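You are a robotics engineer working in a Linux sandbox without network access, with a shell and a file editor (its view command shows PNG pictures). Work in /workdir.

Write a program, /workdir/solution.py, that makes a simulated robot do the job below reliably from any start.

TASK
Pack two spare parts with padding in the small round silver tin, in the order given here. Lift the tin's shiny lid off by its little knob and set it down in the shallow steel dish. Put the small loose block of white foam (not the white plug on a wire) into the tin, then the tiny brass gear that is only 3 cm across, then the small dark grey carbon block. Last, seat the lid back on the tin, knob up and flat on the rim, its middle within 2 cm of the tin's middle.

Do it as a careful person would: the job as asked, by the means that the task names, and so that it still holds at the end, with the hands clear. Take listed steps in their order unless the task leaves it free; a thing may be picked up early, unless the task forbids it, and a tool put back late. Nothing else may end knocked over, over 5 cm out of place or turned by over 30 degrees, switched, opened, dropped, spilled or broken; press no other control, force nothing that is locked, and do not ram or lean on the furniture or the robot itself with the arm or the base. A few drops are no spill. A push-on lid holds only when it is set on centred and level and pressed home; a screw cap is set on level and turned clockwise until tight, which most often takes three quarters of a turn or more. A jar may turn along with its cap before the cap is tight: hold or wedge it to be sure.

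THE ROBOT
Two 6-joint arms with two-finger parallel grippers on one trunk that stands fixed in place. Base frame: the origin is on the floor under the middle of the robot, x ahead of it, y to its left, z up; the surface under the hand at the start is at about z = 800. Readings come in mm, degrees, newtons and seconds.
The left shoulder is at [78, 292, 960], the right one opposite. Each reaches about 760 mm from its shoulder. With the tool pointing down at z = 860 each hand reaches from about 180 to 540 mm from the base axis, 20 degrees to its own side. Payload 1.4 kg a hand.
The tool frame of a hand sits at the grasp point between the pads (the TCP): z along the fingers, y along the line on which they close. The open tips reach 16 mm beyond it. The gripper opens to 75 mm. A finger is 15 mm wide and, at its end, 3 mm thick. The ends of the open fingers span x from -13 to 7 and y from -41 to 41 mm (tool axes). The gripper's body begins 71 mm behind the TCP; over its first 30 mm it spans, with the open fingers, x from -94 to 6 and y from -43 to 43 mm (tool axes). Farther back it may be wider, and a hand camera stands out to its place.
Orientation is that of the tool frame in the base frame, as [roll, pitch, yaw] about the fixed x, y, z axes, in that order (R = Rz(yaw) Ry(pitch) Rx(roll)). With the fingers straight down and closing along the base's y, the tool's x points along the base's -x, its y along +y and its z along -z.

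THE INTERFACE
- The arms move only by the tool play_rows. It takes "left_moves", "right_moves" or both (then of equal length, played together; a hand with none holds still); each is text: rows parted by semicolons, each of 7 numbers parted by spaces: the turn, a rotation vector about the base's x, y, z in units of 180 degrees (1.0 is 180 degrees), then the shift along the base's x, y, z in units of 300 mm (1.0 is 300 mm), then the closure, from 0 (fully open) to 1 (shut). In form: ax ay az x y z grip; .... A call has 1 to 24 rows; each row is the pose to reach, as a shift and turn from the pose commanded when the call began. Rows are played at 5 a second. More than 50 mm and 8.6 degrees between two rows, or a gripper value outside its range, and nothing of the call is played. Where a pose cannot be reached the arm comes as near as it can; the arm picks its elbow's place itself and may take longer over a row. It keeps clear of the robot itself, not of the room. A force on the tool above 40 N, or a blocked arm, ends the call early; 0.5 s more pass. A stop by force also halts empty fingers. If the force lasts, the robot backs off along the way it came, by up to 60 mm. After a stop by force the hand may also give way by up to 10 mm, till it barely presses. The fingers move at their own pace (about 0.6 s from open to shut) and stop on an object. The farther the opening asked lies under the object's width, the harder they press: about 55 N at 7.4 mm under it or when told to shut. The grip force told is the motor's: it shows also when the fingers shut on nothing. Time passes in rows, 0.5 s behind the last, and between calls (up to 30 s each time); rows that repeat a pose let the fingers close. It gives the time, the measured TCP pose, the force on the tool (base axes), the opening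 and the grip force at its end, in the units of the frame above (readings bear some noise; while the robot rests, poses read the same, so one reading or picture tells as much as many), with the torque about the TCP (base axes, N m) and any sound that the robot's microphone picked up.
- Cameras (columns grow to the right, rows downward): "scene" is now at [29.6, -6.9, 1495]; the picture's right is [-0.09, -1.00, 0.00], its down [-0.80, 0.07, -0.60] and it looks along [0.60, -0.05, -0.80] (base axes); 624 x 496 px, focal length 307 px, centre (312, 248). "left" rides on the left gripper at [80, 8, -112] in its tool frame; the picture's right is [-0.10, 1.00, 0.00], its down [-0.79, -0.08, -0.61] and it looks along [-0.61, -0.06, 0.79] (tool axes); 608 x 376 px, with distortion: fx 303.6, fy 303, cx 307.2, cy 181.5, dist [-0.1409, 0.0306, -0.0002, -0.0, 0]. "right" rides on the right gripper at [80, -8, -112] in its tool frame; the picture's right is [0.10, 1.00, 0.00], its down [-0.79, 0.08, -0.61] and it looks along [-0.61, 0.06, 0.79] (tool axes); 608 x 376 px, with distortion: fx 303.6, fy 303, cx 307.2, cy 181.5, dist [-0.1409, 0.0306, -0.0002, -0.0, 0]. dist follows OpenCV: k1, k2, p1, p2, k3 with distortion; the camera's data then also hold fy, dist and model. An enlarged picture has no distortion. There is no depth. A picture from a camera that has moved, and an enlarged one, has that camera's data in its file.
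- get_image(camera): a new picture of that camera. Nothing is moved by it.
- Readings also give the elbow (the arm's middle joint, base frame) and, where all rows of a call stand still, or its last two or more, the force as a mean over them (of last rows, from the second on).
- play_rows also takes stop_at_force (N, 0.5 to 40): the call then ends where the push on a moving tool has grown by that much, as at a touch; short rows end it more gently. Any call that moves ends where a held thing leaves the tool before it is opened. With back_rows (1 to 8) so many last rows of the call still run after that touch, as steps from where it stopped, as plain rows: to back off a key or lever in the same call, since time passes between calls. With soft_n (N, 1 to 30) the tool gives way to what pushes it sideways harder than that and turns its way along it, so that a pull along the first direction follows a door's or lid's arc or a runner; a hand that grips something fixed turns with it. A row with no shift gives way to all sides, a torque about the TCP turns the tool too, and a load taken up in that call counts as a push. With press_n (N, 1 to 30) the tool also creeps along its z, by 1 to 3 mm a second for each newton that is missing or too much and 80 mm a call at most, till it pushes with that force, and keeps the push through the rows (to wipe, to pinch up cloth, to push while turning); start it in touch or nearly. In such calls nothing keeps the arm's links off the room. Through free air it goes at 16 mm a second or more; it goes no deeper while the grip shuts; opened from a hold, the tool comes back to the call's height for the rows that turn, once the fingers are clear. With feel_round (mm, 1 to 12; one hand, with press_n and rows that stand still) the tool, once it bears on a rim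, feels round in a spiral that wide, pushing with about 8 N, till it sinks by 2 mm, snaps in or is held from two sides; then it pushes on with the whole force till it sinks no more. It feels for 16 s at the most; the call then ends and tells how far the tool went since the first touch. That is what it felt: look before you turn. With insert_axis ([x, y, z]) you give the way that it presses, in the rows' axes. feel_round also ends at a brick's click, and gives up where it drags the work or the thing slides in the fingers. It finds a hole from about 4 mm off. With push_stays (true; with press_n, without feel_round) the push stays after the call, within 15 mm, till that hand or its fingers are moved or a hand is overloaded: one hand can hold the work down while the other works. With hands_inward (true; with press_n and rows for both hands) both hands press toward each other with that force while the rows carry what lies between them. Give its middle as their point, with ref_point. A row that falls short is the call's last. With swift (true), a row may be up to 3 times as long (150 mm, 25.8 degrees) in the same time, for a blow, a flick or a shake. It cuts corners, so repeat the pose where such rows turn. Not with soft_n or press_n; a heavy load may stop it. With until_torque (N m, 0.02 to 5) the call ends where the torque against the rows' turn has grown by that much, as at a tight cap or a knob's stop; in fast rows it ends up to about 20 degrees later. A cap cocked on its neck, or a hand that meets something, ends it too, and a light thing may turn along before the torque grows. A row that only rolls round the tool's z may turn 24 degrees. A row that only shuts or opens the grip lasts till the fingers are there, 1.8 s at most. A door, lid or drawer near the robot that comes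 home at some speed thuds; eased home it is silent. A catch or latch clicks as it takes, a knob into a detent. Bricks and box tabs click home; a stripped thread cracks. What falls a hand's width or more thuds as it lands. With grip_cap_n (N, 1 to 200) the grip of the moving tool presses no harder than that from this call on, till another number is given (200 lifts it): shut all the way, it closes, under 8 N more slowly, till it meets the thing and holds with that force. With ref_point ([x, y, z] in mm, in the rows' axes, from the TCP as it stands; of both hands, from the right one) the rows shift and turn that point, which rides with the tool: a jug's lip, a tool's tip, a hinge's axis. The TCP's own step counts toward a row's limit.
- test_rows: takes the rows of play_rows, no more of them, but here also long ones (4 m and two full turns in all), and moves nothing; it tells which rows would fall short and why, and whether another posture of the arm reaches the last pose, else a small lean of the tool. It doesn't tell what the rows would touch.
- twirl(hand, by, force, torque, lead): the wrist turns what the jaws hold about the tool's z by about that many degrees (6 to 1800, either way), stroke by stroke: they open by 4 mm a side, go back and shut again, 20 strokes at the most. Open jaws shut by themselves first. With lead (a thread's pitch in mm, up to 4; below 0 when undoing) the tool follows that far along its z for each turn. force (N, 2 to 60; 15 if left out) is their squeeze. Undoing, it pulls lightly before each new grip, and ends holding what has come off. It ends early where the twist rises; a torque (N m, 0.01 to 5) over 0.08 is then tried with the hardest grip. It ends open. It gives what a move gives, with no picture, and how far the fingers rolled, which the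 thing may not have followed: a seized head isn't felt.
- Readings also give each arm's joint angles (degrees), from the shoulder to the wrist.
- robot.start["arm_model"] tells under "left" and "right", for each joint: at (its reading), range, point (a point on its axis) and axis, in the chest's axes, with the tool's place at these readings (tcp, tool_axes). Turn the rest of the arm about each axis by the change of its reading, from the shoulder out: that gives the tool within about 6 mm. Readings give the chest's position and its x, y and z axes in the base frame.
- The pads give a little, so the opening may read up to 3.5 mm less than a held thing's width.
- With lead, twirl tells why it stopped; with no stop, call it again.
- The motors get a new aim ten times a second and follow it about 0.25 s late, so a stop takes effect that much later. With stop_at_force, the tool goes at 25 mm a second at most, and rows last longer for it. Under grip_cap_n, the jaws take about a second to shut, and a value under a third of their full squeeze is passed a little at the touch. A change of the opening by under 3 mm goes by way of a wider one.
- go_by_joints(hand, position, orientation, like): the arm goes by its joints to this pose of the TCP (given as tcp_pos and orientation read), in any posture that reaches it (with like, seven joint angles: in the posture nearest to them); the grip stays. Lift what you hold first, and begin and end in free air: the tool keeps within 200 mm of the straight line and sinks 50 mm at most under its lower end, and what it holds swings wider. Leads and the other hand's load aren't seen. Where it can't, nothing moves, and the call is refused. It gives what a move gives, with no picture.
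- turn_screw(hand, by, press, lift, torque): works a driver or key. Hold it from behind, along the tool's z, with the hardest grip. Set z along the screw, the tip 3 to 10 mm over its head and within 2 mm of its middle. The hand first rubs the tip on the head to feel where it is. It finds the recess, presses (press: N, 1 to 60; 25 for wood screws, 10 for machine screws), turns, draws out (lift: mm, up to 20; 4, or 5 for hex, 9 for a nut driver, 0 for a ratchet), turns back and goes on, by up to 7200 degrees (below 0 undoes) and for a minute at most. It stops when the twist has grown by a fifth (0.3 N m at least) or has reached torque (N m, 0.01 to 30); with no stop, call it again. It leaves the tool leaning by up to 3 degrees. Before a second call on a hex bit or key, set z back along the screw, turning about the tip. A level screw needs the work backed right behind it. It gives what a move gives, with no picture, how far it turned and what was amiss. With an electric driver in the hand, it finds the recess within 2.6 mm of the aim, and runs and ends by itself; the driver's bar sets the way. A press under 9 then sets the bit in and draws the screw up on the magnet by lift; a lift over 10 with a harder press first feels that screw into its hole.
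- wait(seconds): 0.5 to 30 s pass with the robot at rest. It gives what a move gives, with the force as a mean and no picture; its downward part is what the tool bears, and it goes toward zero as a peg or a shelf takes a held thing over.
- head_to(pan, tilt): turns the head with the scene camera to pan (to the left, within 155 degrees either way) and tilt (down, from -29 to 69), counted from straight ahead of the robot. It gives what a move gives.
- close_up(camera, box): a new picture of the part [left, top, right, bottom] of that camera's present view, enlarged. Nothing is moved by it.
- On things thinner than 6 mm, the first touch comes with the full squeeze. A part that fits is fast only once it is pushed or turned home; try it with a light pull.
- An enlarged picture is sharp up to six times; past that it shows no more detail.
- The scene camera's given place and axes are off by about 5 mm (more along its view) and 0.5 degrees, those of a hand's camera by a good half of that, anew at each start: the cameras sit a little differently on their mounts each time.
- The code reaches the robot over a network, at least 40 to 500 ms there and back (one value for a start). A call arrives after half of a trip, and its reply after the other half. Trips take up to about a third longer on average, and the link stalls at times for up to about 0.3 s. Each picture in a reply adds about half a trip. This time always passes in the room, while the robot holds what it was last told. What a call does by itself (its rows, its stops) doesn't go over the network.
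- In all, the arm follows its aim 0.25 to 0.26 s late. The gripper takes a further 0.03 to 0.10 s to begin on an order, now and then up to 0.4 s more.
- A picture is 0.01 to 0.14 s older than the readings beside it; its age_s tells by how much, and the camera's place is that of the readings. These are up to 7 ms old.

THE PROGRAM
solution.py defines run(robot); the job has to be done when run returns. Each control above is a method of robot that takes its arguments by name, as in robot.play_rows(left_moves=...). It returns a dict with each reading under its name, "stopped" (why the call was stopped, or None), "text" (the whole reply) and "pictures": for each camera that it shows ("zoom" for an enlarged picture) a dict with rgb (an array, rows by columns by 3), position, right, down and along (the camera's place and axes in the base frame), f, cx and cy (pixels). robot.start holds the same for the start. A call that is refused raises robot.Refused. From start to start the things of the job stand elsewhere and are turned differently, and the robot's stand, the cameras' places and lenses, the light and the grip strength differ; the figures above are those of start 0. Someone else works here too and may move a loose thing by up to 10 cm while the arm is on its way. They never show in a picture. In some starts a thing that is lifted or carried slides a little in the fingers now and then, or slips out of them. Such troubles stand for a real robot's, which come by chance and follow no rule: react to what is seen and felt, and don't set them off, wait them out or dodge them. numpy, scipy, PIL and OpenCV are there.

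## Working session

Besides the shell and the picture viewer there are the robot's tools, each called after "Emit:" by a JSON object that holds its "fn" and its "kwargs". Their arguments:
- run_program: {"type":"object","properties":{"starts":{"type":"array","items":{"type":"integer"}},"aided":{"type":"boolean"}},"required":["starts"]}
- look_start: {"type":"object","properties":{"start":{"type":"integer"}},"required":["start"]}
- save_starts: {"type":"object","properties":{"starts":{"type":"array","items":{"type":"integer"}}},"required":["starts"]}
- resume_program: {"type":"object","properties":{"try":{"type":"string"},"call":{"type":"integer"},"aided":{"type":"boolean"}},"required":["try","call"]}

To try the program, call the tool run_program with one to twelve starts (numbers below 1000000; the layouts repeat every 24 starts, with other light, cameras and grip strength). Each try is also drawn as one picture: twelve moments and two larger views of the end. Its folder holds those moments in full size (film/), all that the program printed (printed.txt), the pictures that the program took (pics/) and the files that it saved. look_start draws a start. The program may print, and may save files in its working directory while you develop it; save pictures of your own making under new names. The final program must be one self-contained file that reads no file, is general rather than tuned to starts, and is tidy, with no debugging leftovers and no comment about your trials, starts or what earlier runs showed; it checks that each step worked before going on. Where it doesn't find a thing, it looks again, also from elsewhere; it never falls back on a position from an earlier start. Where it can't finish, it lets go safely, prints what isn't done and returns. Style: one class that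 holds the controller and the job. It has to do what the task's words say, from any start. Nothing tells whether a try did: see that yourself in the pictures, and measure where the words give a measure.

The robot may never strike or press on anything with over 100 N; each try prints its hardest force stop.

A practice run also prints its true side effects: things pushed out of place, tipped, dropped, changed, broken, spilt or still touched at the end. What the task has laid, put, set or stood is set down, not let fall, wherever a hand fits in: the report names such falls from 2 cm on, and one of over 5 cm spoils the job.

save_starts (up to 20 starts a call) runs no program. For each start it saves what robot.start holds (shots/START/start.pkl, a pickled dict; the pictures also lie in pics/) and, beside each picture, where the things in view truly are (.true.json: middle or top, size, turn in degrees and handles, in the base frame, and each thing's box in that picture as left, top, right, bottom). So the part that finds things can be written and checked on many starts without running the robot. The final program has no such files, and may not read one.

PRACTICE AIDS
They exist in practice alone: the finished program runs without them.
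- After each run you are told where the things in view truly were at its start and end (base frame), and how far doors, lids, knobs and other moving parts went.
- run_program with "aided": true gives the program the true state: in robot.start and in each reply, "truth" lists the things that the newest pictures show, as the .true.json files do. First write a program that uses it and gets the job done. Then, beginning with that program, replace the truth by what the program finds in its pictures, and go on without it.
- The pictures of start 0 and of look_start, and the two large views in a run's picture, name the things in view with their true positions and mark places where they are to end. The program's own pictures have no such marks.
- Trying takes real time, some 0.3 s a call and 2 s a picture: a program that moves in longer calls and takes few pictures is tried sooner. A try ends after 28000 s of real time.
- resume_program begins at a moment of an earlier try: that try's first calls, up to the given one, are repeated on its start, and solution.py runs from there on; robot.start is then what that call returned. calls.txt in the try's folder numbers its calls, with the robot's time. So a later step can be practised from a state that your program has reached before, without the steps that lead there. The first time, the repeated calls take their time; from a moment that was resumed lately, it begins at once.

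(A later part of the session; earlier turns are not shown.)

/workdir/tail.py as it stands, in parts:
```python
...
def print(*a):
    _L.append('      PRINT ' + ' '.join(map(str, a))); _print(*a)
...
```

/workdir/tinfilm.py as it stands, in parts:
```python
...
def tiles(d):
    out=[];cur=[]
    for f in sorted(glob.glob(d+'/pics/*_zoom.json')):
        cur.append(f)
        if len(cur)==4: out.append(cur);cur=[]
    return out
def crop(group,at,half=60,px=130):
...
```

View /workdir/v/a.png

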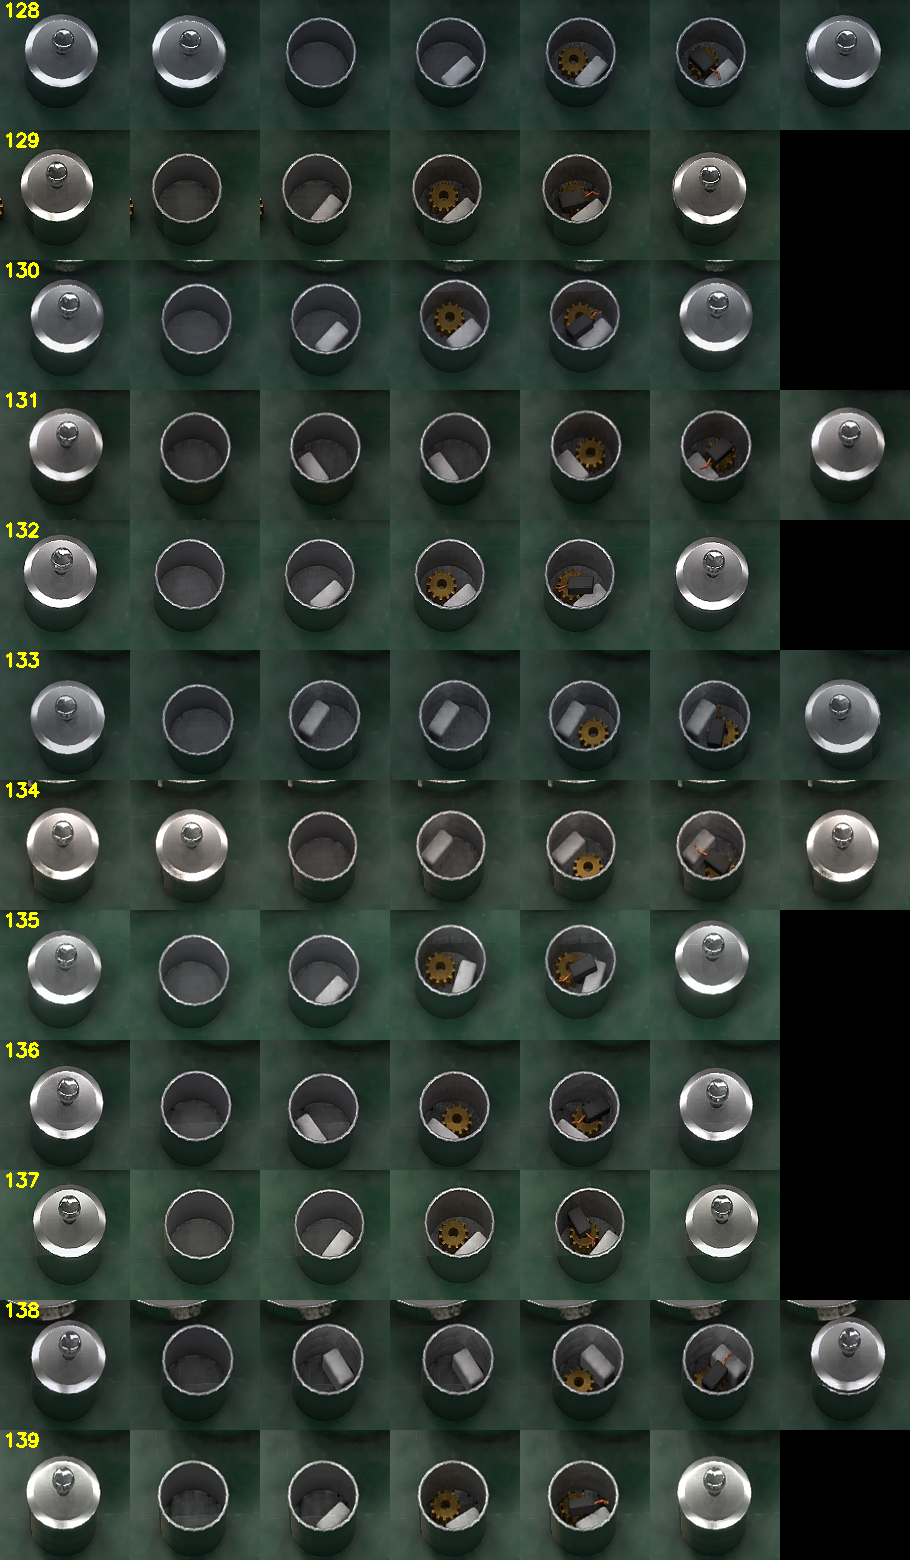

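```bash
cd /workdir && cat > t40.py <<'EOF'
from tinfilm import *
rows=[]
for d,at in (('026_start131',(380,0)),('026_start133',(340,160))):
    G=tiles('runs/'+d)
    r=[crop(g,(*at,805),150,260) for g in G[3:5]]
    cv2.putText(r[0],d.split('start')[1],(3,16),0,.6,(0,255,255),2); rows+=r
top=np.hstack(rows)
fs=[f for f in sorted(glob.glob('runs/026_start138/pics/*.png')) if 'left' in f or 'right' in f]
print([f.split('/')[-1] for f in fs])
cv2.imwrite('v/b.png',top)
EOF
python3 t40.py; grep -n "get_image" runs/026_start138/calls.txt | cut -c1-100
```

```text
['000_left.png', '000_right.png', '014_left.png', '022_right.png', '037_right.png', '040_right.png', '047_right.png', '071_right.png', '075_right.png', '084_right.png', '107_right.png', '111_right.png', '117_right.png', '129_right.png', '152_left.png', '155_left.png', '161_left.png', '183_right.png', '186_right.png', '193_right.png', '199_right.png']
4:4 7.0 s get_image
12:12 15.9 s get_image
18:18 29.0 s get_image
22:22 37.9 s get_image
30:30 58.7 s get_image
33:33 63.1 s get_image
38:38 74.9 s get_image
50:50 98.8 s get_image
58:58 130.7 s get_image
61:61 136.3 s get_image
68:68 154.3 s get_image
80:80 177.9 s get_image
88:88 219.6 s get_image
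91:91 224.2 s get_image
96:96 238.9 s get_image
100:100 247.8 s get_image
107:107 262.0 s get_image
120:120 287.2 s get_image
128:128 304.1 s get_image
131:131 308.9 s get_image
136:136 323.5 s get_image
149:149 348.6 s get_image
157:157 363.8 s get_image
159:159 367.3 s get_image
166:166 380.6 s get_image
171:171 391.7 s get_image
181:181 408.9 s get_image
```

View /workdir/v/b.png

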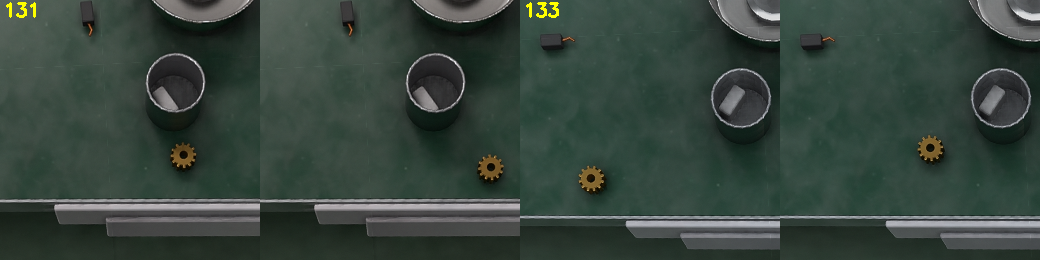

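Emit:
{"fn": "run_program", "kwargs": {"starts": [140,141,142,143,144,145,146,147,148,149,150,151]}}

```text
start 140: the program ran to its end; ended at 380 s after 176 calls; force stops 0; side effects: dross tin was pushed out of place; dross tin was dropped, not set down; picture: runs/027_start140/film.png
truly, at the start (base frame, mm): plug middle [360.0, -50.0, 853.0], turned 180.0 degrees; steel parts dish middle [500.0, -80.0, 821.0], turned 180.0 degrees; foam piece middle [325.0, -189.0, 809.0]; dross tin middle [360.0, -50.0, 820.0], turned 180.0 degrees; brass pinion middle [261.0, 135.0, 806.0], turned -16.0 degrees; carbon brush middle [321.0, 171.0, 804.0], turned -153.0 degrees; output shaft middle [346.0, -262.0, 850.0], turned to -0.0 degrees (shut -2.0, open 2.0); worm gearbox middle [366.0, -319.0, 859.0], turned -164.0 degrees; output shaft middle [519.0, -196.0, 850.0], turned to -0.0 degrees (shut -2.0, open 2.0); output shaft middle [468.0, -326.0, 850.0], turned to -0.0 degrees (shut -2.0, open 2.0); worm gearbox middle [525.0, -257.0, 859.0], turned -178.0 degrees; worm gearbox middle [491.0, -383.0, 859.0], turned -162.0 degrees; white connector middle [576.0, -182.0, 808.0], turned -108.0 degrees; worm gearbox middle [363.0, -504.0, 859.0], turned -80.0 degrees; output shaft middle [364.0, -507.0, 850.0], turned to 0.0 degrees (shut -2.0, open 2.0); output shaft middle [680.0, -186.0, 850.0], turned to -0.0 degrees (shut -2.0, open 2.0)
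truly, at the end (base frame, mm): plug middle [286.0, -215.0, 853.0], turned 131.0 degrees; steel parts dish middle [500.0, -80.0, 821.0], turned 180.0 degrees; foam piece middle [274.0, -204.0, 817.0]; dross tin middle [287.0, -216.0, 820.0], turned 113.0 degrees; worm gearbox middle [366.0, -319.0, 859.0], turned -164.0 degrees; output shaft middle [346.0, -262.0, 850.0], turned to 0.0 degrees (shut -2.0, open 2.0); worm gearbox middle [363.0, -504.0, 859.0], turned -80.0 degrees; output shaft middle [468.0, -326.0, 850.0], turned to -0.0 degrees (shut -2.0, open 2.0); output shaft middle [364.0, -507.0, 850.0], turned to 0.0 degrees (shut -2.0, open 2.0); worm gearbox middle [491.0, -383.0, 859.0], turned -162.0 degrees; output shaft middle [282.0, -561.0, 850.0], turned to -0.0 degrees (shut -2.0, open 2.0); worm gearbox middle [525.0, -257.0, 859.0], turned -178.0 degrees; output shaft middle [519.0, -196.0, 850.0], turned to -0.0 degrees (shut -2.0, open 2.0); worm gearbox middle [271.0, -621.0, 859.0], turned 166.0 degrees; gear motor middle [394.0, -627.0, 922.0], turned -172.0 degrees; output shaft middle [607.0, -310.0, 850.0], turned to -0.0 degrees (shut -2.0, open 2.0)
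truly, parts that move: output shaft turns from -2 (shut) to 2 (open) degrees: -0 at the start, -0 to -0 on the way, 0 at the end; output shaft turns from -2 (shut) to 2 (open) degrees: -0 at the start, -0 to -0 on the way, -0 at the end; output shaft turns from -2 (shut) to 2 (open) degrees: -0 at the start, -0 to -0 on the way, -0 at the end; output shaft turns from -2 (shut) to 2 (open) degrees: 0 at the start, 0 to 0 on the way, 0 at the end; output shaft turns from -2 (shut) to 2 (open) degrees: -0 at the start, -0 to -0 on the way, -0 at the end; output shaft turns from -2 (shut) to 2 (open) degrees: -0 at the start, -0 to -0 on the way, -0 at the end; output shaft turns from -2 (shut) to 2 (open) degrees: -0 at the start, -0 to -0 on the way, -0 at the end; output shaft turns from -2 (shut) to 2 (open) degrees: -0 at the start, -0 to -0 on the way, -0 at the end
The foam, the gear and the carbon block are in the tin, and the lid is on.

start 141: the program ran to its end; ended at 357 s after 176 calls; force stops 0; side effects: none; picture: runs/027_start141/film.png
truly, at the start (base frame, mm): plug middle [410.0, 0.0, 853.0], turned -180.0 degrees; steel parts dish middle [550.0, -30.0, 821.0], turned 180.0 degrees; foam piece middle [375.0, -139.0, 809.0]; dross tin middle [410.0, 0.0, 820.0], turned -180.0 degrees; brass pinion middle [353.0, 229.0, 806.0], turned 87.0 degrees; carbon brush middle [541.0, 150.0, 804.0], turned 130.0 degrees; worm gearbox middle [417.0, -269.0, 859.0], turned -164.0 degrees; output shaft middle [396.0, -212.0, 850.0], turned to -0.0 degrees (shut -2.0, open 2.0); worm gearbox middle [413.0, -453.0, 859.0], turned -80.0 degrees; output shaft middle [414.0, -457.0, 850.0], turned to 0.0 degrees (shut -2.0, open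 2.0); output shaft middle [332.0, -511.0, 850.0], turned to -0.0 degrees (shut -2.0, open 2.0); output shaft middle [519.0, -276.0, 850.0], turned to -0.0 degrees (shut -2.0, open 2.0); worm gearbox middle [541.0, -333.0, 859.0], turned -162.0 degrees; worm gearbox middle [321.0, -571.0, 859.0], turned 166.0 degrees; worm gearbox middle [575.0, -207.0, 859.0], turned -178.0 degrees; output shaft middle [569.0, -146.0, 850.0], turned to -0.0 degrees (shut -2.0, open 2.0)
truly, at the end (base frame, mm): plug middle [408.0, -2.0, 853.0], turned -176.0 degrees; steel parts dish middle [550.0, -30.0, 821.0], turned 180.0 degrees; foam piece middle [400.0, -13.0, 812.0]; dross tin middle [409.0, -1.0, 820.0], turned 178.0 degrees; brass pinion middle [414.0, 8.0, 810.0], turned 161.0 degrees; carbon brush middle [408.0, 6.0, 822.0], turned 64.0 degrees; worm gearbox middle [417.0, -269.0, 859.0], turned -164.0 degrees; output shaft middle [396.0, -212.0, 850.0], turned to -0.0 degrees (shut -2.0, open 2.0); worm gearbox middle [413.0, -453.0, 859.0], turned -80.0 degrees; output shaft middle [414.0, -457.0, 850.0], turned to 0.0 degrees (shut -2.0, open 2.0); output shaft middle [332.0, -511.0, 850.0], turned to -0.0 degrees (shut -2.0, open 2.0); worm gearbox middle [321.0, -571.0, 859.0], turned 166.0 degrees; output shaft middle [519.0, -276.0, 850.0], turned to -0.0 degrees (shut -2.0, open 2.0); worm gearbox middle [541.0, -333.0, 859.0], turned -162.0 degrees; gear motor middle [445.0, -576.0, 922.0], turned -172.0 degrees; worm gearbox middle [575.0, -207.0, 859.0], turned -178.0 degrees
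truly, parts that move: output shaft turns from -2 (shut) to 2 (open) degrees: -0 at the start, -0 to -0 on the way, -0 at the end; output shaft turns from -2 (shut) to 2 (open) degrees: 0 at the start, 0 to 0 on the way, 0 at the end; output shaft turns from -2 (shut) to 2 (open) degrees: -0 at the start, -0 to -0 on the way, -0 at the end; output shaft turns from -2 (shut) to 2 (open) degrees: -0 at the start, -0 to -0 on the way, -0 at the end; output shaft turns from -2 (shut) to 2 (open) degrees: -0 at the start, -0 to -0 on the way, -0 at the end; output shaft turns from -2 (shut) to 2 (open) degrees: -0 at the start, -0 to -0 on the way, -0 at the end; output shaft turns from -2 (shut) to 2 (open) degrees: -0 at the start, -0 to -0 on the way, -0 at the end
The foam, the gear and the carbon block are in the tin, and the lid is on.

start 142: the program ran to its end; ended at 358 s after 173 calls; force stops 0; side effects: none; picture: runs/027_start142/film.png
truly, at the start (base frame, mm): plug middle [360.0, -50.0, 853.0], turned -180.0 degrees; steel parts dish middle [496.0, -59.0, 821.0], turned -89.0 degrees; foam piece middle [325.0, -189.0, 809.0]; dross tin middle [360.0, -50.0, 820.0], turned -180.0 degrees; brass pinion middle [401.0, 70.0, 806.0], turned 98.0 degrees; carbon brush middle [447.0, 150.0, 804.0], turned -65.0 degrees; output shaft middle [346.0, -262.0, 850.0], turned to -0.0 degrees (shut -2.0, open 2.0); worm gearbox middle [367.0, -319.0, 859.0], turned -164.0 degrees; output shaft middle [519.0, -196.0, 850.0], turned to -0.0 degrees (shut -2.0, open 2.0); output shaft middle [469.0, -326.0, 850.0], turned to -0.0 degrees (shut -2.0, open 2.0); worm gearbox middle [525.0, -257.0, 859.0], turned -178.0 degrees; white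 connector middle [576.0, -182.0, 808.0], turned -108.0 degrees; worm gearbox middle [491.0, -383.0, 859.0], turned -162.0 degrees; shaft sleeve middle [593.0, 297.0, 820.0], turned -71.0 degrees; worm gearbox middle [363.0, -503.0, 859.0], turned -80.0 degrees
truly, at the end (base frame, mm): plug middle [356.0, -49.0, 853.0], turned -176.0 degrees; steel parts dish middle [496.0, -59.0, 821.0], turned -89.0 degrees; foam piece middle [345.0, -58.0, 813.0]; dross tin middle [360.0, -48.0, 820.0], turned -179.0 degrees; brass pinion middle [365.0, -45.0, 810.0], turned 91.0 degrees; carbon brush middle [360.0, -51.0, 820.0], turned -78.0 degrees; worm gearbox middle [367.0, -319.0, 859.0], turned -164.0 degrees; output shaft middle [346.0, -262.0, 850.0], turned to -0.0 degrees (shut -2.0, open 2.0); worm gearbox middle [363.0, -503.0, 859.0], turned -80.0 degrees; output shaft middle [364.0, -507.0, 850.0], turned to 0.0 degrees (shut -2.0, open 2.0); output shaft middle [469.0, -326.0, 850.0], turned to -0.0 degrees (shut -2.0, open 2.0); output shaft middle [282.0, -561.0, 850.0], turned to -0.0 degrees (shut -2.0, open 2.0); worm gearbox middle [491.0, -383.0, 859.0], turned -162.0 degrees; worm gearbox middle [525.0, -257.0, 859.0], turned -178.0 degrees; worm gearbox middle [271.0, -621.0, 859.0], turned 166.0 degrees; output shaft middle [519.0, -196.0, 850.0], turned to -0.0 degrees (shut -2.0, open 2.0)
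truly, parts that move: output shaft turns from -2 (shut) to 2 (open) degrees: -0 at the start, -0 to -0 on the way, -0 at the end; output shaft turns from -2 (shut) to 2 (open) degrees: -0 at the start, -0 to -0 on the way, -0 at the end; output shaft turns from -2 (shut) to 2 (open) degrees: -0 at the start, -0 to -0 on the way, -0 at the end; output shaft turns from -2 (shut) to 2 (open) degrees: 0 at the start, 0 to 0 on the way, 0 at the end; output shaft turns from -2 (shut) to 2 (open) degrees: -0 at the start, -0 to -0 on the way, -0 at the end; output shaft turns from -2 (shut) to 2 (open) degrees: -0 at the start, -0 to -0 on the way, -0 at the end
The foam, the gear and the carbon block are in the tin, and the lid is on.

start 143: the program ran to its end; ended at 324 s after 167 calls; force stops 0; side effects: none; picture: runs/027_start143/film.png
truly, at the start (base frame, mm): plug middle [410.0, 0.0, 853.0], turned 180.0 degrees; steel parts dish middle [550.0, -30.0, 821.0], turned 180.0 degrees; foam piece middle [375.0, -139.0, 809.0]; dross tin middle [410.0, 0.0, 820.0], turned 180.0 degrees; brass pinion middle [474.0, 185.0, 806.0], turned 151.0 degrees; carbon brush middle [442.0, 126.0, 804.0], turned 176.0 degrees; output shaft middle [396.0, -212.0, 850.0], turned to -0.0 degrees (shut -2.0, open 2.0); worm gearbox middle [416.0, -269.0, 859.0], turned -164.0 degrees; output shaft middle [569.0, -146.0, 850.0], turned to -0.0 degrees (shut -2.0, open 2.0); output shaft middle [518.0, -276.0, 850.0], turned to -0.0 degrees (shut -2.0, open 2.0); worm gearbox middle [575.0, -207.0, 859.0], turned -178.0 degrees; worm gearbox middle [541.0, -333.0, 859.0], turned -162.0 degrees; worm gearbox middle [413.0, -454.0, 859.0], turned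 -80.0 degrees; output shaft middle [414.0, -457.0, 850.0], turned to 0.0 degrees (shut -2.0, open 2.0); white connector middle [626.0, -132.0, 808.0], turned -108.0 degrees
truly, at the end (base frame, mm): plug middle [407.0, 1.0, 853.0], turned -179.0 degrees; steel parts dish middle [550.0, -30.0, 821.0], turned 180.0 degrees; foam piece middle [399.0, -11.0, 813.0]; dross tin middle [410.0, 0.0, 820.0], turned -180.0 degrees; brass pinion middle [416.0, 7.0, 810.0], turned 35.0 degrees; carbon brush middle [410.0, -2.0, 824.0], turned -145.0 degrees; worm gearbox middle [416.0, -269.0, 859.0], turned -164.0 degrees; worm gearbox middle [413.0, -454.0, 859.0], turned -80.0 degrees; output shaft middle [396.0, -212.0, 850.0], turned to -0.0 degrees (shut -2.0, open 2.0); output shaft middle [332.0, -511.0, 850.0], turned to -0.0 degrees (shut -2.0, open 2.0); output shaft middle [414.0, -457.0, 850.0], turned to 0.0 degrees (shut -2.0, open 2.0); worm gearbox middle [321.0, -571.0, 859.0], turned 166.0 degrees; output shaft middle [518.0, -276.0, 850.0], turned to -0.0 degrees (shut -2.0, open 2.0); worm gearbox middle [541.0, -333.0, 859.0], turned -162.0 degrees; gear motor middle [444.0, -577.0, 922.0], turned -172.0 degrees; worm gearbox middle [575.0, -207.0, 859.0], turned -178.0 degrees
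truly, parts that move: output shaft turns from -2 (shut) to 2 (open) degrees: -0 at the start, -0 to -0 on the way, -0 at the end; output shaft turns from -2 (shut) to 2 (open) degrees: -0 at the start, -0 to -0 on the way, -0 at the end; output shaft turns from -2 (shut) to 2 (open) degrees: -0 at the start, -0 to -0 on the way, -0 at the end; output shaft turns from -2 (shut) to 2 (open) degrees: 0 at the start, 0 to 0 on the way, 0 at the end; output shaft turns from -2 (shut) to 2 (open) degrees: -0 at the start, -0 to -0 on the way, -0 at the end; output shaft turns from -2 (shut) to 2 (open) degrees: -0 at the start, -0 to -0 on the way, -0 at the end; output shaft turns from -2 (shut) to 2 (open) degrees: -0 at the start, -0 to -0 on the way, -0 at the end
The foam, the gear and the carbon block are in the tin, and the lid is on.

start 144: the program ran to its end; ended at 333 s after 174 calls; force stops 0; side effects: none; picture: runs/027_start144/film.png
truly, at the start (base frame, mm): plug middle [410.0, 0.0, 853.0], turned 180.0 degrees; steel parts dish middle [550.0, -30.0, 821.0], turned 180.0 degrees; foam piece middle [375.0, -139.0, 809.0]; dross tin middle [410.0, 0.0, 820.0], turned 180.0 degrees; brass pinion middle [381.0, 223.0, 806.0], turned 38.0 degrees; carbon brush middle [499.0, 202.0, 804.0], turned -120.0 degrees; output shaft middle [396.0, -212.0, 850.0], turned to -0.0 degrees (shut -2.0, open 2.0); worm gearbox middle [416.0, -269.0, 859.0], turned -164.0 degrees; output shaft middle [569.0, -146.0, 850.0], turned to -0.0 degrees (shut -2.0, open 2.0); output shaft middle [518.0, -276.0, 850.0], turned to -0.0 degrees (shut -2.0, open 2.0); worm gearbox middle [575.0, -207.0, 859.0], turned -178.0 degrees; worm gearbox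 middle [541.0, -333.0, 859.0], turned -162.0 degrees; worm gearbox middle [413.0, -454.0, 859.0], turned -80.0 degrees; white connector middle [626.0, -132.0, 808.0], turned -108.0 degrees; output shaft middle [414.0, -457.0, 850.0], turned to 0.0 degrees (shut -2.0, open 2.0)
truly, at the end (base frame, mm): plug middle [410.0, 0.0, 853.0], turned -179.0 degrees; steel parts dish middle [550.0, -30.0, 821.0], turned 180.0 degrees; foam piece middle [397.0, -11.0, 813.0]; dross tin middle [410.0, 0.0, 820.0], turned -180.0 degrees; brass pinion middle [417.0, 5.0, 810.0], turned -67.0 degrees; carbon brush middle [411.0, -3.0, 824.0], turned -147.0 degrees; worm gearbox middle [416.0, -269.0, 859.0], turned -164.0 degrees; output shaft middle [396.0, -212.0, 850.0], turned to -0.0 degrees (shut -2.0, open 2.0); worm gearbox middle [413.0, -454.0, 859.0], turned -80.0 degrees; output shaft middle [332.0, -511.0, 850.0], turned to -0.0 degrees (shut -2.0, open 2.0); output shaft middle [414.0, -457.0, 850.0], turned to 0.0 degrees (shut -2.0, open 2.0); worm gearbox middle [321.0, -571.0, 859.0], turned 166.0 degrees; output shaft middle [518.0, -276.0, 850.0], turned to -0.0 degrees (shut -2.0, open 2.0); worm gearbox middle [541.0, -333.0, 859.0], turned -162.0 degrees; gear motor middle [444.0, -577.0, 922.0], turned -172.0 degrees; worm gearbox middle [575.0, -207.0, 859.0], turned -178.0 degrees
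truly, parts that move: output shaft turns from -2 (shut) to 2 (open) degrees: -0 at the start, -0 to -0 on the way, -0 at the end; output shaft turns from -2 (shut) to 2 (open) degrees: -0 at the start, -0 to -0 on the way, -0 at the end; output shaft turns from -2 (shut) to 2 (open) degrees: -0 at the start, -0 to -0 on the way, -0 at the end; output shaft turns from -2 (shut) to 2 (open) degrees: 0 at the start, 0 to 0 on the way, 0 at the end; output shaft turns from -2 (shut) to 2 (open) degrees: -0 at the start, -0 to -0 on the way, -0 at the end; output shaft turns from -2 (shut) to 2 (open) degrees: -0 at the start, -0 to -0 on the way, -0 at the end; output shaft turns from -2 (shut) to 2 (open) degrees: -0 at the start, -0 to -0 on the way, -0 at the end
The foam, the gear and the carbon block are in the tin, and the lid is on.

start 145: the program ran to its end; ended at 320 s after 168 calls; force stops 0; side effects: none; picture: runs/027_start145/film.png
truly, at the start (base frame, mm): plug middle [410.0, -50.0, 853.0], turned 180.0 degrees; steel parts dish middle [550.0, -80.0, 821.0], turned 180.0 degrees; foam piece middle [375.0, -189.0, 809.0]; dross tin middle [410.0, -50.0, 820.0], turned 180.0 degrees; brass pinion middle [338.0, -30.0, 806.0], turned 153.0 degrees; carbon brush middle [508.0, 72.0, 804.0], turned 44.0 degrees; output shaft middle [396.0, -262.0, 850.0], turned to -0.0 degrees (shut -2.0, open 2.0); worm gearbox middle [416.0, -319.0, 859.0], turned -164.0 degrees; output shaft middle [569.0, -196.0, 850.0], turned to -0.0 degrees (shut -2.0, open 2.0); worm gearbox middle [575.0, -257.0, 859.0], turned -178.0 degrees; worm gearbox middle [541.0, -383.0, 859.0], turned -162.0 degrees; worm gearbox middle [413.0, -504.0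, 859.0], turned -80.0 degrees; output shaft middle [414.0, -507.0, 850.0], turned to 0.0 degrees (shut -2.0, open 2.0); output shaft middle [332.0, -561.0, 850.0], turned to -0.0 degrees (shut -2.0, open 2.0); white connector middle [626.0, -182.0, 808.0], turned -108.0 degrees; output shaft middle [657.0, -310.0, 850.0], turned to -0.0 degrees (shut -2.0, open 2.0)
truly, at the end (base frame, mm): plug middle [408.0, -52.0, 853.0], turned 179.0 degrees; steel parts dish middle [550.0, -80.0, 821.0], turned 180.0 degrees; foam piece middle [398.0, -63.0, 813.0]; dross tin middle [411.0, -52.0, 820.0], turned -177.0 degrees; brass pinion middle [416.0, -49.0, 810.0], turned -152.0 degrees; carbon brush middle [413.0, -50.0, 823.0], turned 35.0 degrees; worm gearbox middle [416.0, -319.0, 859.0], turned -164.0 degrees; output shaft middle [396.0, -262.0, 850.0], turned to -0.0 degrees (shut -2.0, open 2.0); worm gearbox middle [413.0, -504.0, 859.0], turned -80.0 degrees; output shaft middle [414.0, -507.0, 850.0], turned to 0.0 degrees (shut -2.0, open 2.0); output shaft middle [332.0, -561.0, 850.0], turned to -0.0 degrees (shut -2.0, open 2.0); output shaft middle [518.0, -326.0, 850.0], turned to -0.0 degrees (shut -2.0, open 2.0); worm gearbox middle [541.0, -383.0, 859.0], turned -162.0 degrees; worm gearbox middle [321.0, -621.0, 859.0], turned 166.0 degrees; worm gearbox middle [575.0, -257.0, 859.0], turned -178.0 degrees; gear motor middle [444.0, -627.0, 922.0], turned -172.0 degrees
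truly, parts that move: output shaft turns from -2 (shut) to 2 (open) degrees: -0 at the start, -0 to -0 on the way, -0 at the end; output shaft turns from -2 (shut) to 2 (open) degrees: -0 at the start, -0 to -0 on the way, -0 at the end; output shaft turns from -2 (shut) to 2 (open) degrees: 0 at the start, 0 to 0 on the way, 0 at the end; output shaft turns from -2 (shut) to 2 (open) degrees: -0 at the start, -0 to -0 on the way, -0 at the end; output shaft turns from -2 (shut) to 2 (open) degrees: -0 at the start, -0 to -0 on the way, -0 at the end; output shaft turns from -2 (shut) to 2 (open) degrees: -0 at the start, -0 to -0 on the way, -0 at the end; output shaft turns from -2 (shut) to 2 (open) degrees: -0 at the start, -0 to -0 on the way, -0 at the end; output shaft turns from -2 (shut) to 2 (open) degrees: -0 at the start, -0 to -0 on the way, -0 at the end
The foam, the gear and the carbon block are in the tin, and the lid is on.

start 146: the program ran to its end; ended at 406 s after 202 calls; force stops 0; side effects: none; picture: runs/027_start146/film.png
truly, at the start (base frame, mm): plug middle [410.0, 0.0, 853.0], turned 180.0 degrees; steel parts dish middle [550.0, -30.0, 821.0], turned 180.0 degrees; foam piece middle [375.0, -139.0, 809.0]; dross tin middle [410.0, 0.0, 820.0], turned 180.0 degrees; brass pinion middle [335.0, 29.0, 806.0], turned -172.0 degrees; carbon brush middle [392.0, 216.0, 804.0], turned 118.0 degrees; output shaft middle [396.0, -212.0, 850.0], turned to -0.0 degrees (shut -2.0, open 2.0); worm gearbox middle [416.0, -269.0, 859.0], turned -164.0 degrees; output shaft middle [518.0, -276.0, 850.0], turned to -0.0 degrees (shut -2.0, open 2.0); output shaft middle [569.0, -146.0, 850.0], turned to -0.0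 degrees (shut -2.0, open 2.0); worm gearbox middle [575.0, -207.0, 859.0], turned -178.0 degrees; worm gearbox middle [541.0, -333.0, 859.0], turned -162.0 degrees; worm gearbox middle [413.0, -454.0, 859.0], turned -80.0 degrees; output shaft middle [414.0, -457.0, 850.0], turned to 0.0 degrees (shut -2.0, open 2.0); white connector middle [626.0, -132.0, 808.0], turned -108.0 degrees
truly, at the end (base frame, mm): plug middle [406.0, -3.0, 853.0], turned -175.0 degrees; steel parts dish middle [550.0, -30.0, 821.0], turned 180.0 degrees; foam piece middle [398.0, -16.0, 813.0]; dross tin middle [409.0, -2.0, 820.0], turned -179.0 degrees; brass pinion middle [416.0, 3.0, 810.0], turned -133.0 degrees; carbon brush middle [417.0, 1.0, 820.0], turned -163.0 degrees; worm gearbox middle [416.0, -269.0, 859.0], turned -164.0 degrees; output shaft middle [396.0, -212.0, 850.0], turned to -0.0 degrees (shut -2.0, open 2.0); worm gearbox middle [413.0, -454.0, 859.0], turned -80.0 degrees; output shaft middle [414.0, -457.0, 850.0], turned to 0.0 degrees (shut -2.0, open 2.0); output shaft middle [332.0, -511.0, 850.0], turned to -0.0 degrees (shut -2.0, open 2.0); output shaft middle [518.0, -276.0, 850.0], turned to -0.0 degrees (shut -2.0, open 2.0); worm gearbox middle [321.0, -571.0, 859.0], turned 166.0 degrees; worm gearbox middle [541.0, -333.0, 859.0], turned -162.0 degrees; gear motor middle [444.0, -577.0, 922.0], turned -172.0 degrees; worm gearbox middle [575.0, -207.0, 859.0], turned -178.0 degrees
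truly, parts that move: output shaft turns from -2 (shut) to 2 (open) degrees: -0 at the start, -0 to -0 on the way, -0 at the end; output shaft turns from -2 (shut) to 2 (open) degrees: -0 at the start, -0 to -0 on the way, -0 at the end; output shaft turns from -2 (shut) to 2 (open) degrees: -0 at the start, -0 to -0 on the way, -0 at the end; output shaft turns from -2 (shut) to 2 (open) degrees: 0 at the start, 0 to 0 on the way, 0 at the end; output shaft turns from -2 (shut) to 2 (open) degrees: -0 at the start, -0 to -0 on the way, -0 at the end; output shaft turns from -2 (shut) to 2 (open) degrees: -0 at the start, -0 to -0 on the way, -0 at the end; output shaft turns from -2 (shut) to 2 (open) degrees: -0 at the start, -0 to -0 on the way, -0 at the end
Setback: the lid slipped out of the fingers.
The foam, the gear and the carbon block are in the tin, and the lid is on.

start 147: the program ran to its end; ended at 359 s after 166 calls; force stops 0; side effects: none; picture: runs/027_start147/film.png
truly, at the start (base frame, mm): plug middle [410.0, 0.0, 853.0], turned -180.0 degrees; steel parts dish middle [550.0, -30.0, 821.0], turned 180.0 degrees; foam piece middle [375.0, -139.0, 809.0]; dross tin middle [410.0, 0.0, 820.0], turned -180.0 degrees; brass pinion middle [459.0, 160.0, 806.0], turned -142.0 degrees; carbon brush middle [532.0, 177.0, 804.0], turned 172.0 degrees; worm gearbox middle [417.0, -269.0, 859.0], turned -164.0 degrees; output shaft middle [396.0, -212.0, 850.0], turned to 0.0 degrees (shut -2.0, open 2.0); worm gearbox middle [413.0, -453.0, 859.0], turned -80.0 degrees; output shaft middle [414.0, -457.0, 850.0], turned to 0.0 degrees (shut -2.0, open 2.0); output shaft middle [332.0, -511.0, 850.0], turned to -0.0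 degrees (shut -2.0, open 2.0); output shaft middle [519.0, -276.0, 850.0], turned to -0.0 degrees (shut -2.0, open 2.0); worm gearbox middle [541.0, -333.0, 859.0], turned -162.0 degrees; worm gearbox middle [321.0, -571.0, 859.0], turned 166.0 degrees; worm gearbox middle [575.0, -207.0, 859.0], turned -178.0 degrees; output shaft middle [569.0, -146.0, 850.0], turned to -0.0 degrees (shut -2.0, open 2.0)
truly, at the end (base frame, mm): plug middle [407.0, -3.0, 853.0], turned -178.0 degrees; steel parts dish middle [550.0, -30.0, 821.0], turned 180.0 degrees; foam piece middle [395.0, -12.0, 813.0]; dross tin middle [408.0, -1.0, 820.0], turned -180.0 degrees; brass pinion middle [415.0, -1.0, 810.0], turned -66.0 degrees; carbon brush middle [412.0, 2.0, 823.0], turned -136.0 degrees; worm gearbox middle [417.0, -269.0, 859.0], turned -164.0 degrees; output shaft middle [396.0, -212.0, 850.0], turned to 0.0 degrees (shut -2.0, open 2.0); worm gearbox middle [413.0, -453.0, 859.0], turned -80.0 degrees; output shaft middle [414.0, -457.0, 850.0], turned to 0.0 degrees (shut -2.0, open 2.0); output shaft middle [332.0, -511.0, 850.0], turned to -0.0 degrees (shut -2.0, open 2.0); output shaft middle [519.0, -276.0, 850.0], turned to -0.0 degrees (shut -2.0, open 2.0); worm gearbox middle [321.0, -571.0, 859.0], turned 166.0 degrees; worm gearbox middle [541.0, -333.0, 859.0], turned -162.0 degrees; gear motor middle [445.0, -576.0, 922.0], turned -172.0 degrees; worm gearbox middle [575.0, -207.0, 859.0], turned -178.0 degrees
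truly, parts that move: output shaft turns from -2 (shut) to 2 (open) degrees: 0 at the start, 0 to 0 on the way, 0 at the end; output shaft turns from -2 (shut) to 2 (open) degrees: 0 at the start, 0 to 0 on the way, 0 at the end; output shaft turns from -2 (shut) to 2 (open) degrees: -0 at the start, -0 to -0 on the way, -0 at the end; output shaft turns from -2 (shut) to 2 (open) degrees: -0 at the start, -0 to -0 on the way, -0 at the end; output shaft turns from -2 (shut) to 2 (open) degrees: -0 at the start, -0 to -0 on the way, -0 at the end; output shaft turns from -2 (shut) to 2 (open) degrees: -0 at the start, -0 to -0 on the way, -0 at the end; output shaft turns from -2 (shut) to 2 (open) degrees: -0 at the start, -0 to -0 on the way, -0 at the end
The foam, the gear and the carbon block are in the tin, and the lid is on.

start 148: the program ran to its end; ended at 332 s after 174 calls; force stops 0; side effects: none; picture: runs/027_start148/film.png
truly, at the start (base frame, mm): plug middle [410.0, 0.0, 853.0], turned -180.0 degrees; steel parts dish middle [550.0, -30.0, 821.0], turned 180.0 degrees; foam piece middle [375.0, -139.0, 809.0]; dross tin middle [410.0, 0.0, 820.0], turned -180.0 degrees; brass pinion middle [450.0, 169.0, 806.0], turned 133.0 degrees; carbon brush middle [523.0, 71.0, 804.0], turned 0.0 degrees; worm gearbox middle [417.0, -269.0, 859.0], turned -164.0 degrees; output shaft middle [396.0, -212.0, 850.0], turned to -0.0 degrees (shut -2.0, open 2.0); worm gearbox middle [413.0, -453.0, 859.0], turned -80.0 degrees; output shaft middle [414.0, -457.0, 850.0], turned to 0.0 degrees (shut -2.0, open 2.0); output shaft middle [519.0, -276.0, 850.0], turned to -0.0 degrees (shut -2.0, open 2.0); output shaft middle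 [332.0, -511.0, 850.0], turned to -0.0 degrees (shut -2.0, open 2.0); worm gearbox middle [541.0, -333.0, 859.0], turned -162.0 degrees; worm gearbox middle [321.0, -571.0, 859.0], turned 166.0 degrees; worm gearbox middle [575.0, -207.0, 859.0], turned -178.0 degrees; output shaft middle [569.0, -146.0, 850.0], turned to -0.0 degrees (shut -2.0, open 2.0)
truly, at the end (base frame, mm): plug middle [415.0, 2.0, 853.0], turned -179.0 degrees; steel parts dish middle [550.0, -30.0, 821.0], turned -180.0 degrees; foam piece middle [424.0, 16.0, 813.0]; dross tin middle [414.0, 2.0, 820.0], turned -175.0 degrees; brass pinion middle [412.0, -3.0, 810.0], turned -149.0 degrees; carbon brush middle [417.0, 2.0, 824.0], turned 19.0 degrees; worm gearbox middle [417.0, -269.0, 859.0], turned -164.0 degrees; output shaft middle [396.0, -212.0, 850.0], turned to -0.0 degrees (shut -2.0, open 2.0); worm gearbox middle [413.0, -453.0, 859.0], turned -80.0 degrees; output shaft middle [414.0, -457.0, 850.0], turned to 0.0 degrees (shut -2.0, open 2.0); output shaft middle [332.0, -511.0, 850.0], turned to -0.0 degrees (shut -2.0, open 2.0); worm gearbox middle [321.0, -571.0, 859.0], turned 166.0 degrees; output shaft middle [519.0, -276.0, 850.0], turned to -0.0 degrees (shut -2.0, open 2.0); worm gearbox middle [541.0, -333.0, 859.0], turned -162.0 degrees; gear motor middle [445.0, -576.0, 922.0], turned -172.0 degrees; worm gearbox middle [575.0, -207.0, 859.0], turned -178.0 degrees
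truly, parts that move: output shaft turns from -2 (shut) to 2 (open) degrees: -0 at the start, -0 to -0 on the way, -0 at the end; output shaft turns from -2 (shut) to 2 (open) degrees: 0 at the start, 0 to 0 on the way, 0 at the end; output shaft turns from -2 (shut) to 2 (open) degrees: -0 at the start, -0 to -0 on the way, -0 at the end; output shaft turns from -2 (shut) to 2 (open) degrees: -0 at the start, -0 to -0 on the way, -0 at the end; output shaft turns from -2 (shut) to 2 (open) degrees: -0 at the start, -0 to -0 on the way, -0 at the end; output shaft turns from -2 (shut) to 2 (open) degrees: -0 at the start, -0 to -0 on the way, -0 at the end; output shaft turns from -2 (shut) to 2 (open) degrees: -0 at the start, -0 to -0 on the way, -0 at the end
The foam, the gear and the carbon block are in the tin, and the lid is on.

start 149: the program ran to its end; ended at 365 s after 168 calls; force stops 0; side effects: none; picture: runs/027_start149/film.png
truly, at the start (base frame, mm): plug middle [460.0, 0.0, 853.0], turned 180.0 degrees; steel parts dish middle [595.0, 3.0, 821.0], turned 84.0 degrees; foam piece middle [425.0, -139.0, 809.0]; dross tin middle [460.0, 0.0, 820.0], turned 180.0 degrees; brass pinion middle [392.0, 239.0, 806.0], turned -92.0 degrees; carbon brush middle [619.0, 189.0, 804.0], turned 61.0 degrees; output shaft middle [446.0, -212.0, 850.0], turned to -0.0 degrees (shut -2.0, open 2.0); worm gearbox middle [466.0, -269.0, 859.0], turned -164.0 degrees; output shaft middle [568.0, -276.0, 850.0], turned to -0.0 degrees (shut -2.0, open 2.0); output shaft middle [619.0, -146.0, 850.0], turned to -0.0 degrees (shut -2.0, open 2.0); worm gearbox middle [625.0, -207.0, 859.0], turned -178.0 degrees; worm gearbox middle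 [591.0, -333.0, 859.0], turned -162.0 degrees; worm gearbox middle [463.0, -454.0, 859.0], turned -80.0 degrees
truly, at the end (base frame, mm): plug middle [462.0, -5.0, 853.0], turned 177.0 degrees; steel parts dish middle [595.0, 3.0, 821.0], turned 84.0 degrees; foam piece middle [451.0, -17.0, 813.0]; dross tin middle [461.0, -3.0, 820.0], turned 176.0 degrees; brass pinion middle [466.0, 0.0, 810.0], turned -45.0 degrees; carbon brush middle [465.0, -7.0, 820.0], turned -36.0 degrees; worm gearbox middle [466.0, -269.0, 859.0], turned -164.0 degrees; output shaft middle [446.0, -212.0, 850.0], turned to -0.0 degrees (shut -2.0, open 2.0); output shaft middle [382.0, -511.0, 850.0], turned to -0.0 degrees (shut -2.0, open 2.0); worm gearbox middle [463.0, -454.0, 859.0], turned -80.0 degrees; output shaft middle [464.0, -457.0, 850.0], turned to 0.0 degrees (shut -2.0, open 2.0); worm gearbox middle [371.0, -571.0, 859.0], turned 166.0 degrees; output shaft middle [568.0, -276.0, 850.0], turned to -0.0 degrees (shut -2.0, open 2.0); worm gearbox middle [591.0, -333.0, 859.0], turned -162.0 degrees; gear motor middle [494.0, -577.0, 922.0], turned -172.0 degrees; worm gearbox middle [625.0, -207.0, 859.0], turned -178.0 degrees
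truly, parts that move: output shaft turns from -2 (shut) to 2 (open) degrees: -0 at the start, -0 to -0 on the way, -0 at the end; output shaft turns from -2 (shut) to 2 (open) degrees: -0 at the start, -0 to -0 on the way, -0 at the end; output shaft turns from -2 (shut) to 2 (open) degrees: -0 at the start, -0 to -0 on the way, -0 at the end; output shaft turns from -2 (shut) to 2 (open) degrees: -0 at the start, -0 to -0 on the way, -0 at the end; output shaft turns from -2 (shut) to 2 (open) degrees: 0 at the start, 0 to 0 on the way, 0 at the end; output shaft turns from -2 (shut) to 2 (open) degrees: -0 at the start, -0 to -0 on the way, -0 at the end; output shaft turns from -2 (shut) to 2 (open) degrees: -0 at the start, -0 to -0 on the way, -0 at the end; output shaft turns from -2 (shut) to 2 (open) degrees: -0 at the start, -0 to -0 on the way, -0 at the end
The foam, the gear and the carbon block are in the tin, and the lid is on.

start 150: the program ran to its end; ended at 404 s after 183 calls; force stops 0; side effects: none; picture: runs/027_start150/film.png
truly, at the start (base frame, mm): plug middle [410.0, 0.0, 853.0], turned -180.0 degrees; steel parts dish middle [550.0, -30.0, 821.0], turned 180.0 degrees; foam piece middle [375.0, -139.0, 809.0]; dross tin middle [410.0, 0.0, 820.0], turned -180.0 degrees; brass pinion middle [415.0, 91.0, 806.0], turned -178.0 degrees; carbon brush middle [585.0, 82.0, 804.0], turned 10.0 degrees; output shaft middle [396.0, -212.0, 850.0], turned to -0.0 degrees (shut -2.0, open 2.0); worm gearbox middle [417.0, -269.0, 859.0], turned -164.0 degrees; output shaft middle [519.0, -276.0, 850.0], turned to -0.0 degrees (shut -2.0, open 2.0); output shaft middle [569.0, -146.0, 850.0], turned to -0.0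 degrees (shut -2.0, open 2.0); worm gearbox middle [575.0, -207.0, 859.0], turned -178.0 degrees; worm gearbox middle [541.0, -333.0, 859.0], turned -162.0 degrees; worm gearbox middle [413.0, -453.0, 859.0], turned -80.0 degrees; output shaft middle [414.0, -457.0, 850.0], turned to 0.0 degrees (shut -2.0, open 2.0); white connector middle [626.0, -132.0, 808.0], turned -108.0 degrees; output shaft middle [332.0, -511.0, 850.0], turned to -0.0 degrees (shut -2.0, open 2.0)
truly, at the end (base frame, mm): plug middle [410.0, 0.0, 853.0], turned -175.0 degrees; steel parts dish middle [550.0, -30.0, 821.0], turned -180.0 degrees; foam piece middle [421.0, 15.0, 813.0]; dross tin middle [411.0, 1.0, 820.0], turned 180.0 degrees; brass pinion middle [407.0, -4.0, 810.0], turned 167.0 degrees; carbon brush middle [412.0, 3.0, 824.0], turned 51.0 degrees; worm gearbox middle [417.0, -269.0, 859.0], turned -164.0 degrees; worm gearbox middle [413.0, -453.0, 859.0], turned -80.0 degrees; output shaft middle [396.0, -212.0, 850.0], turned to -0.0 degrees (shut -2.0, open 2.0); output shaft middle [414.0, -457.0, 850.0], turned to 0.0 degrees (shut -2.0, open 2.0); output shaft middle [332.0, -511.0, 850.0], turned to -0.0 degrees (shut -2.0, open 2.0); worm gearbox middle [321.0, -571.0, 859.0], turned 166.0 degrees; output shaft middle [519.0, -276.0, 850.0], turned to -0.0 degrees (shut -2.0, open 2.0); worm gearbox middle [541.0, -333.0, 859.0], turned -162.0 degrees; gear motor middle [445.0, -576.0, 922.0], turned -172.0 degrees; worm gearbox middle [575.0, -207.0, 859.0], turned -178.0 degrees
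truly, parts that move: output shaft turns from -2 (shut) to 2 (open) degrees: -0 at the start, -0 to -0 on the way, -0 at the end; output shaft turns from -2 (shut) to 2 (open) degrees: -0 at the start, -0 to -0 on the way, -0 at the end; output shaft turns from -2 (shut) to 2 (open) degrees: -0 at the start, -0 to -0 on the way, -0 at the end; output shaft turns from -2 (shut) to 2 (open) degrees: 0 at the start, 0 to 0 on the way, 0 at the end; output shaft turns from -2 (shut) to 2 (open) degrees: -0 at the start, -0 to -0 on the way, -0 at the end; output shaft turns from -2 (shut) to 2 (open) degrees: -0 at the start, -0 to -0 on the way, -0 at the end; output shaft turns from -2 (shut) to 2 (open) degrees: -0 at the start, -0 to -0 on the way, -0 at the end
Setback: the brass gear is no longer where it was seen.
The foam, the gear and the carbon block are in the tin, and the lid is on.

start 151: the program ran to its end; ended at 355 s after 167 calls; force stops 0; side effects: none; picture: runs/027_start151/film.png
truly, at the start (base frame, mm): plug middle [410.0, -50.0, 853.0], turned 180.0 degrees; steel parts dish middle [550.0, -80.0, 821.0], turned 180.0 degrees; foam piece middle [375.0, -189.0, 809.0]; dross tin middle [410.0, -50.0, 820.0], turned 180.0 degrees; brass pinion middle [408.0, 68.0, 806.0], turned 43.0 degrees; carbon brush middle [520.0, 45.0, 804.0], turned 33.0 degrees; output shaft middle [396.0, -262.0, 850.0], turned to -0.0 degrees (shut -2.0, open 2.0); worm gearbox middle [416.0, -319.0, 859.0], turned -164.0 degrees; output shaft middle [569.0, -196.0, 850.0], turned to -0.0 degrees (shut -2.0, open 2.0); output shaft middle [518.0, -326.0, 850.0], turned to -0.0 degrees (shut -2.0, open 2.0); worm gearbox middle [575.0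, -257.0, 859.0], turned -178.0 degrees; worm gearbox middle [541.0, -383.0, 859.0], turned -162.0 degrees; white connector middle [626.0, -182.0, 808.0], turned -108.0 degrees
truly, at the end (base frame, mm): plug middle [410.0, -50.0, 853.0], turned -180.0 degrees; steel parts dish middle [550.0, -80.0, 821.0], turned 180.0 degrees; foam piece middle [399.0, -57.0, 813.0]; dross tin middle [411.0, -49.0, 820.0], turned 179.0 degrees; carbon brush middle [418.0, -45.0, 823.0], turned 34.0 degrees; output shaft middle [396.0, -262.0, 850.0], turned to -0.0 degrees (shut -2.0, open 2.0); worm gearbox middle [416.0, -319.0, 859.0], turned -164.0 degrees; worm gearbox middle [413.0, -504.0, 859.0], turned -80.0 degrees; output shaft middle [414.0, -507.0, 850.0], turned to 0.0 degrees (shut -2.0, open 2.0); output shaft middle [332.0, -561.0, 850.0], turned to -0.0 degrees (shut -2.0, open 2.0); output shaft middle [518.0, -326.0, 850.0], turned to -0.0 degrees (shut -2.0, open 2.0); worm gearbox middle [541.0, -383.0, 859.0], turned -162.0 degrees; worm gearbox middle [321.0, -621.0, 859.0], turned 166.0 degrees; worm gearbox middle [575.0, -257.0, 859.0], turned -178.0 degrees; output shaft middle [569.0, -196.0, 850.0], turned to -0.0 degrees (shut -2.0, open 2.0); gear motor middle [444.0, -627.0, 922.0], turned -172.0 degrees
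truly, parts that move: output shaft turns from -2 (shut) to 2 (open) degrees: -0 at the start, -0 to -0 on the way, -0 at the end; output shaft turns from -2 (shut) to 2 (open) degrees: -0 at the start, -0 to -0 on the way, -0 at the end; output shaft turns from -2 (shut) to 2 (open) degrees: -0 at the start, -0 to -0 on the way, -0 at the end; output shaft turns from -2 (shut) to 2 (open) degrees: 0 at the start, 0 to 0 on the way, 0 at the end; output shaft turns from -2 (shut) to 2 (open) degrees: -0 at the start, -0 to -0 on the way, -0 at the end; output shaft turns from -2 (shut) to 2 (open) degrees: -0 at the start, -0 to -0 on the way, -0 at the end
The foam, the gear and the carbon block are in the tin, and the lid is on.
```

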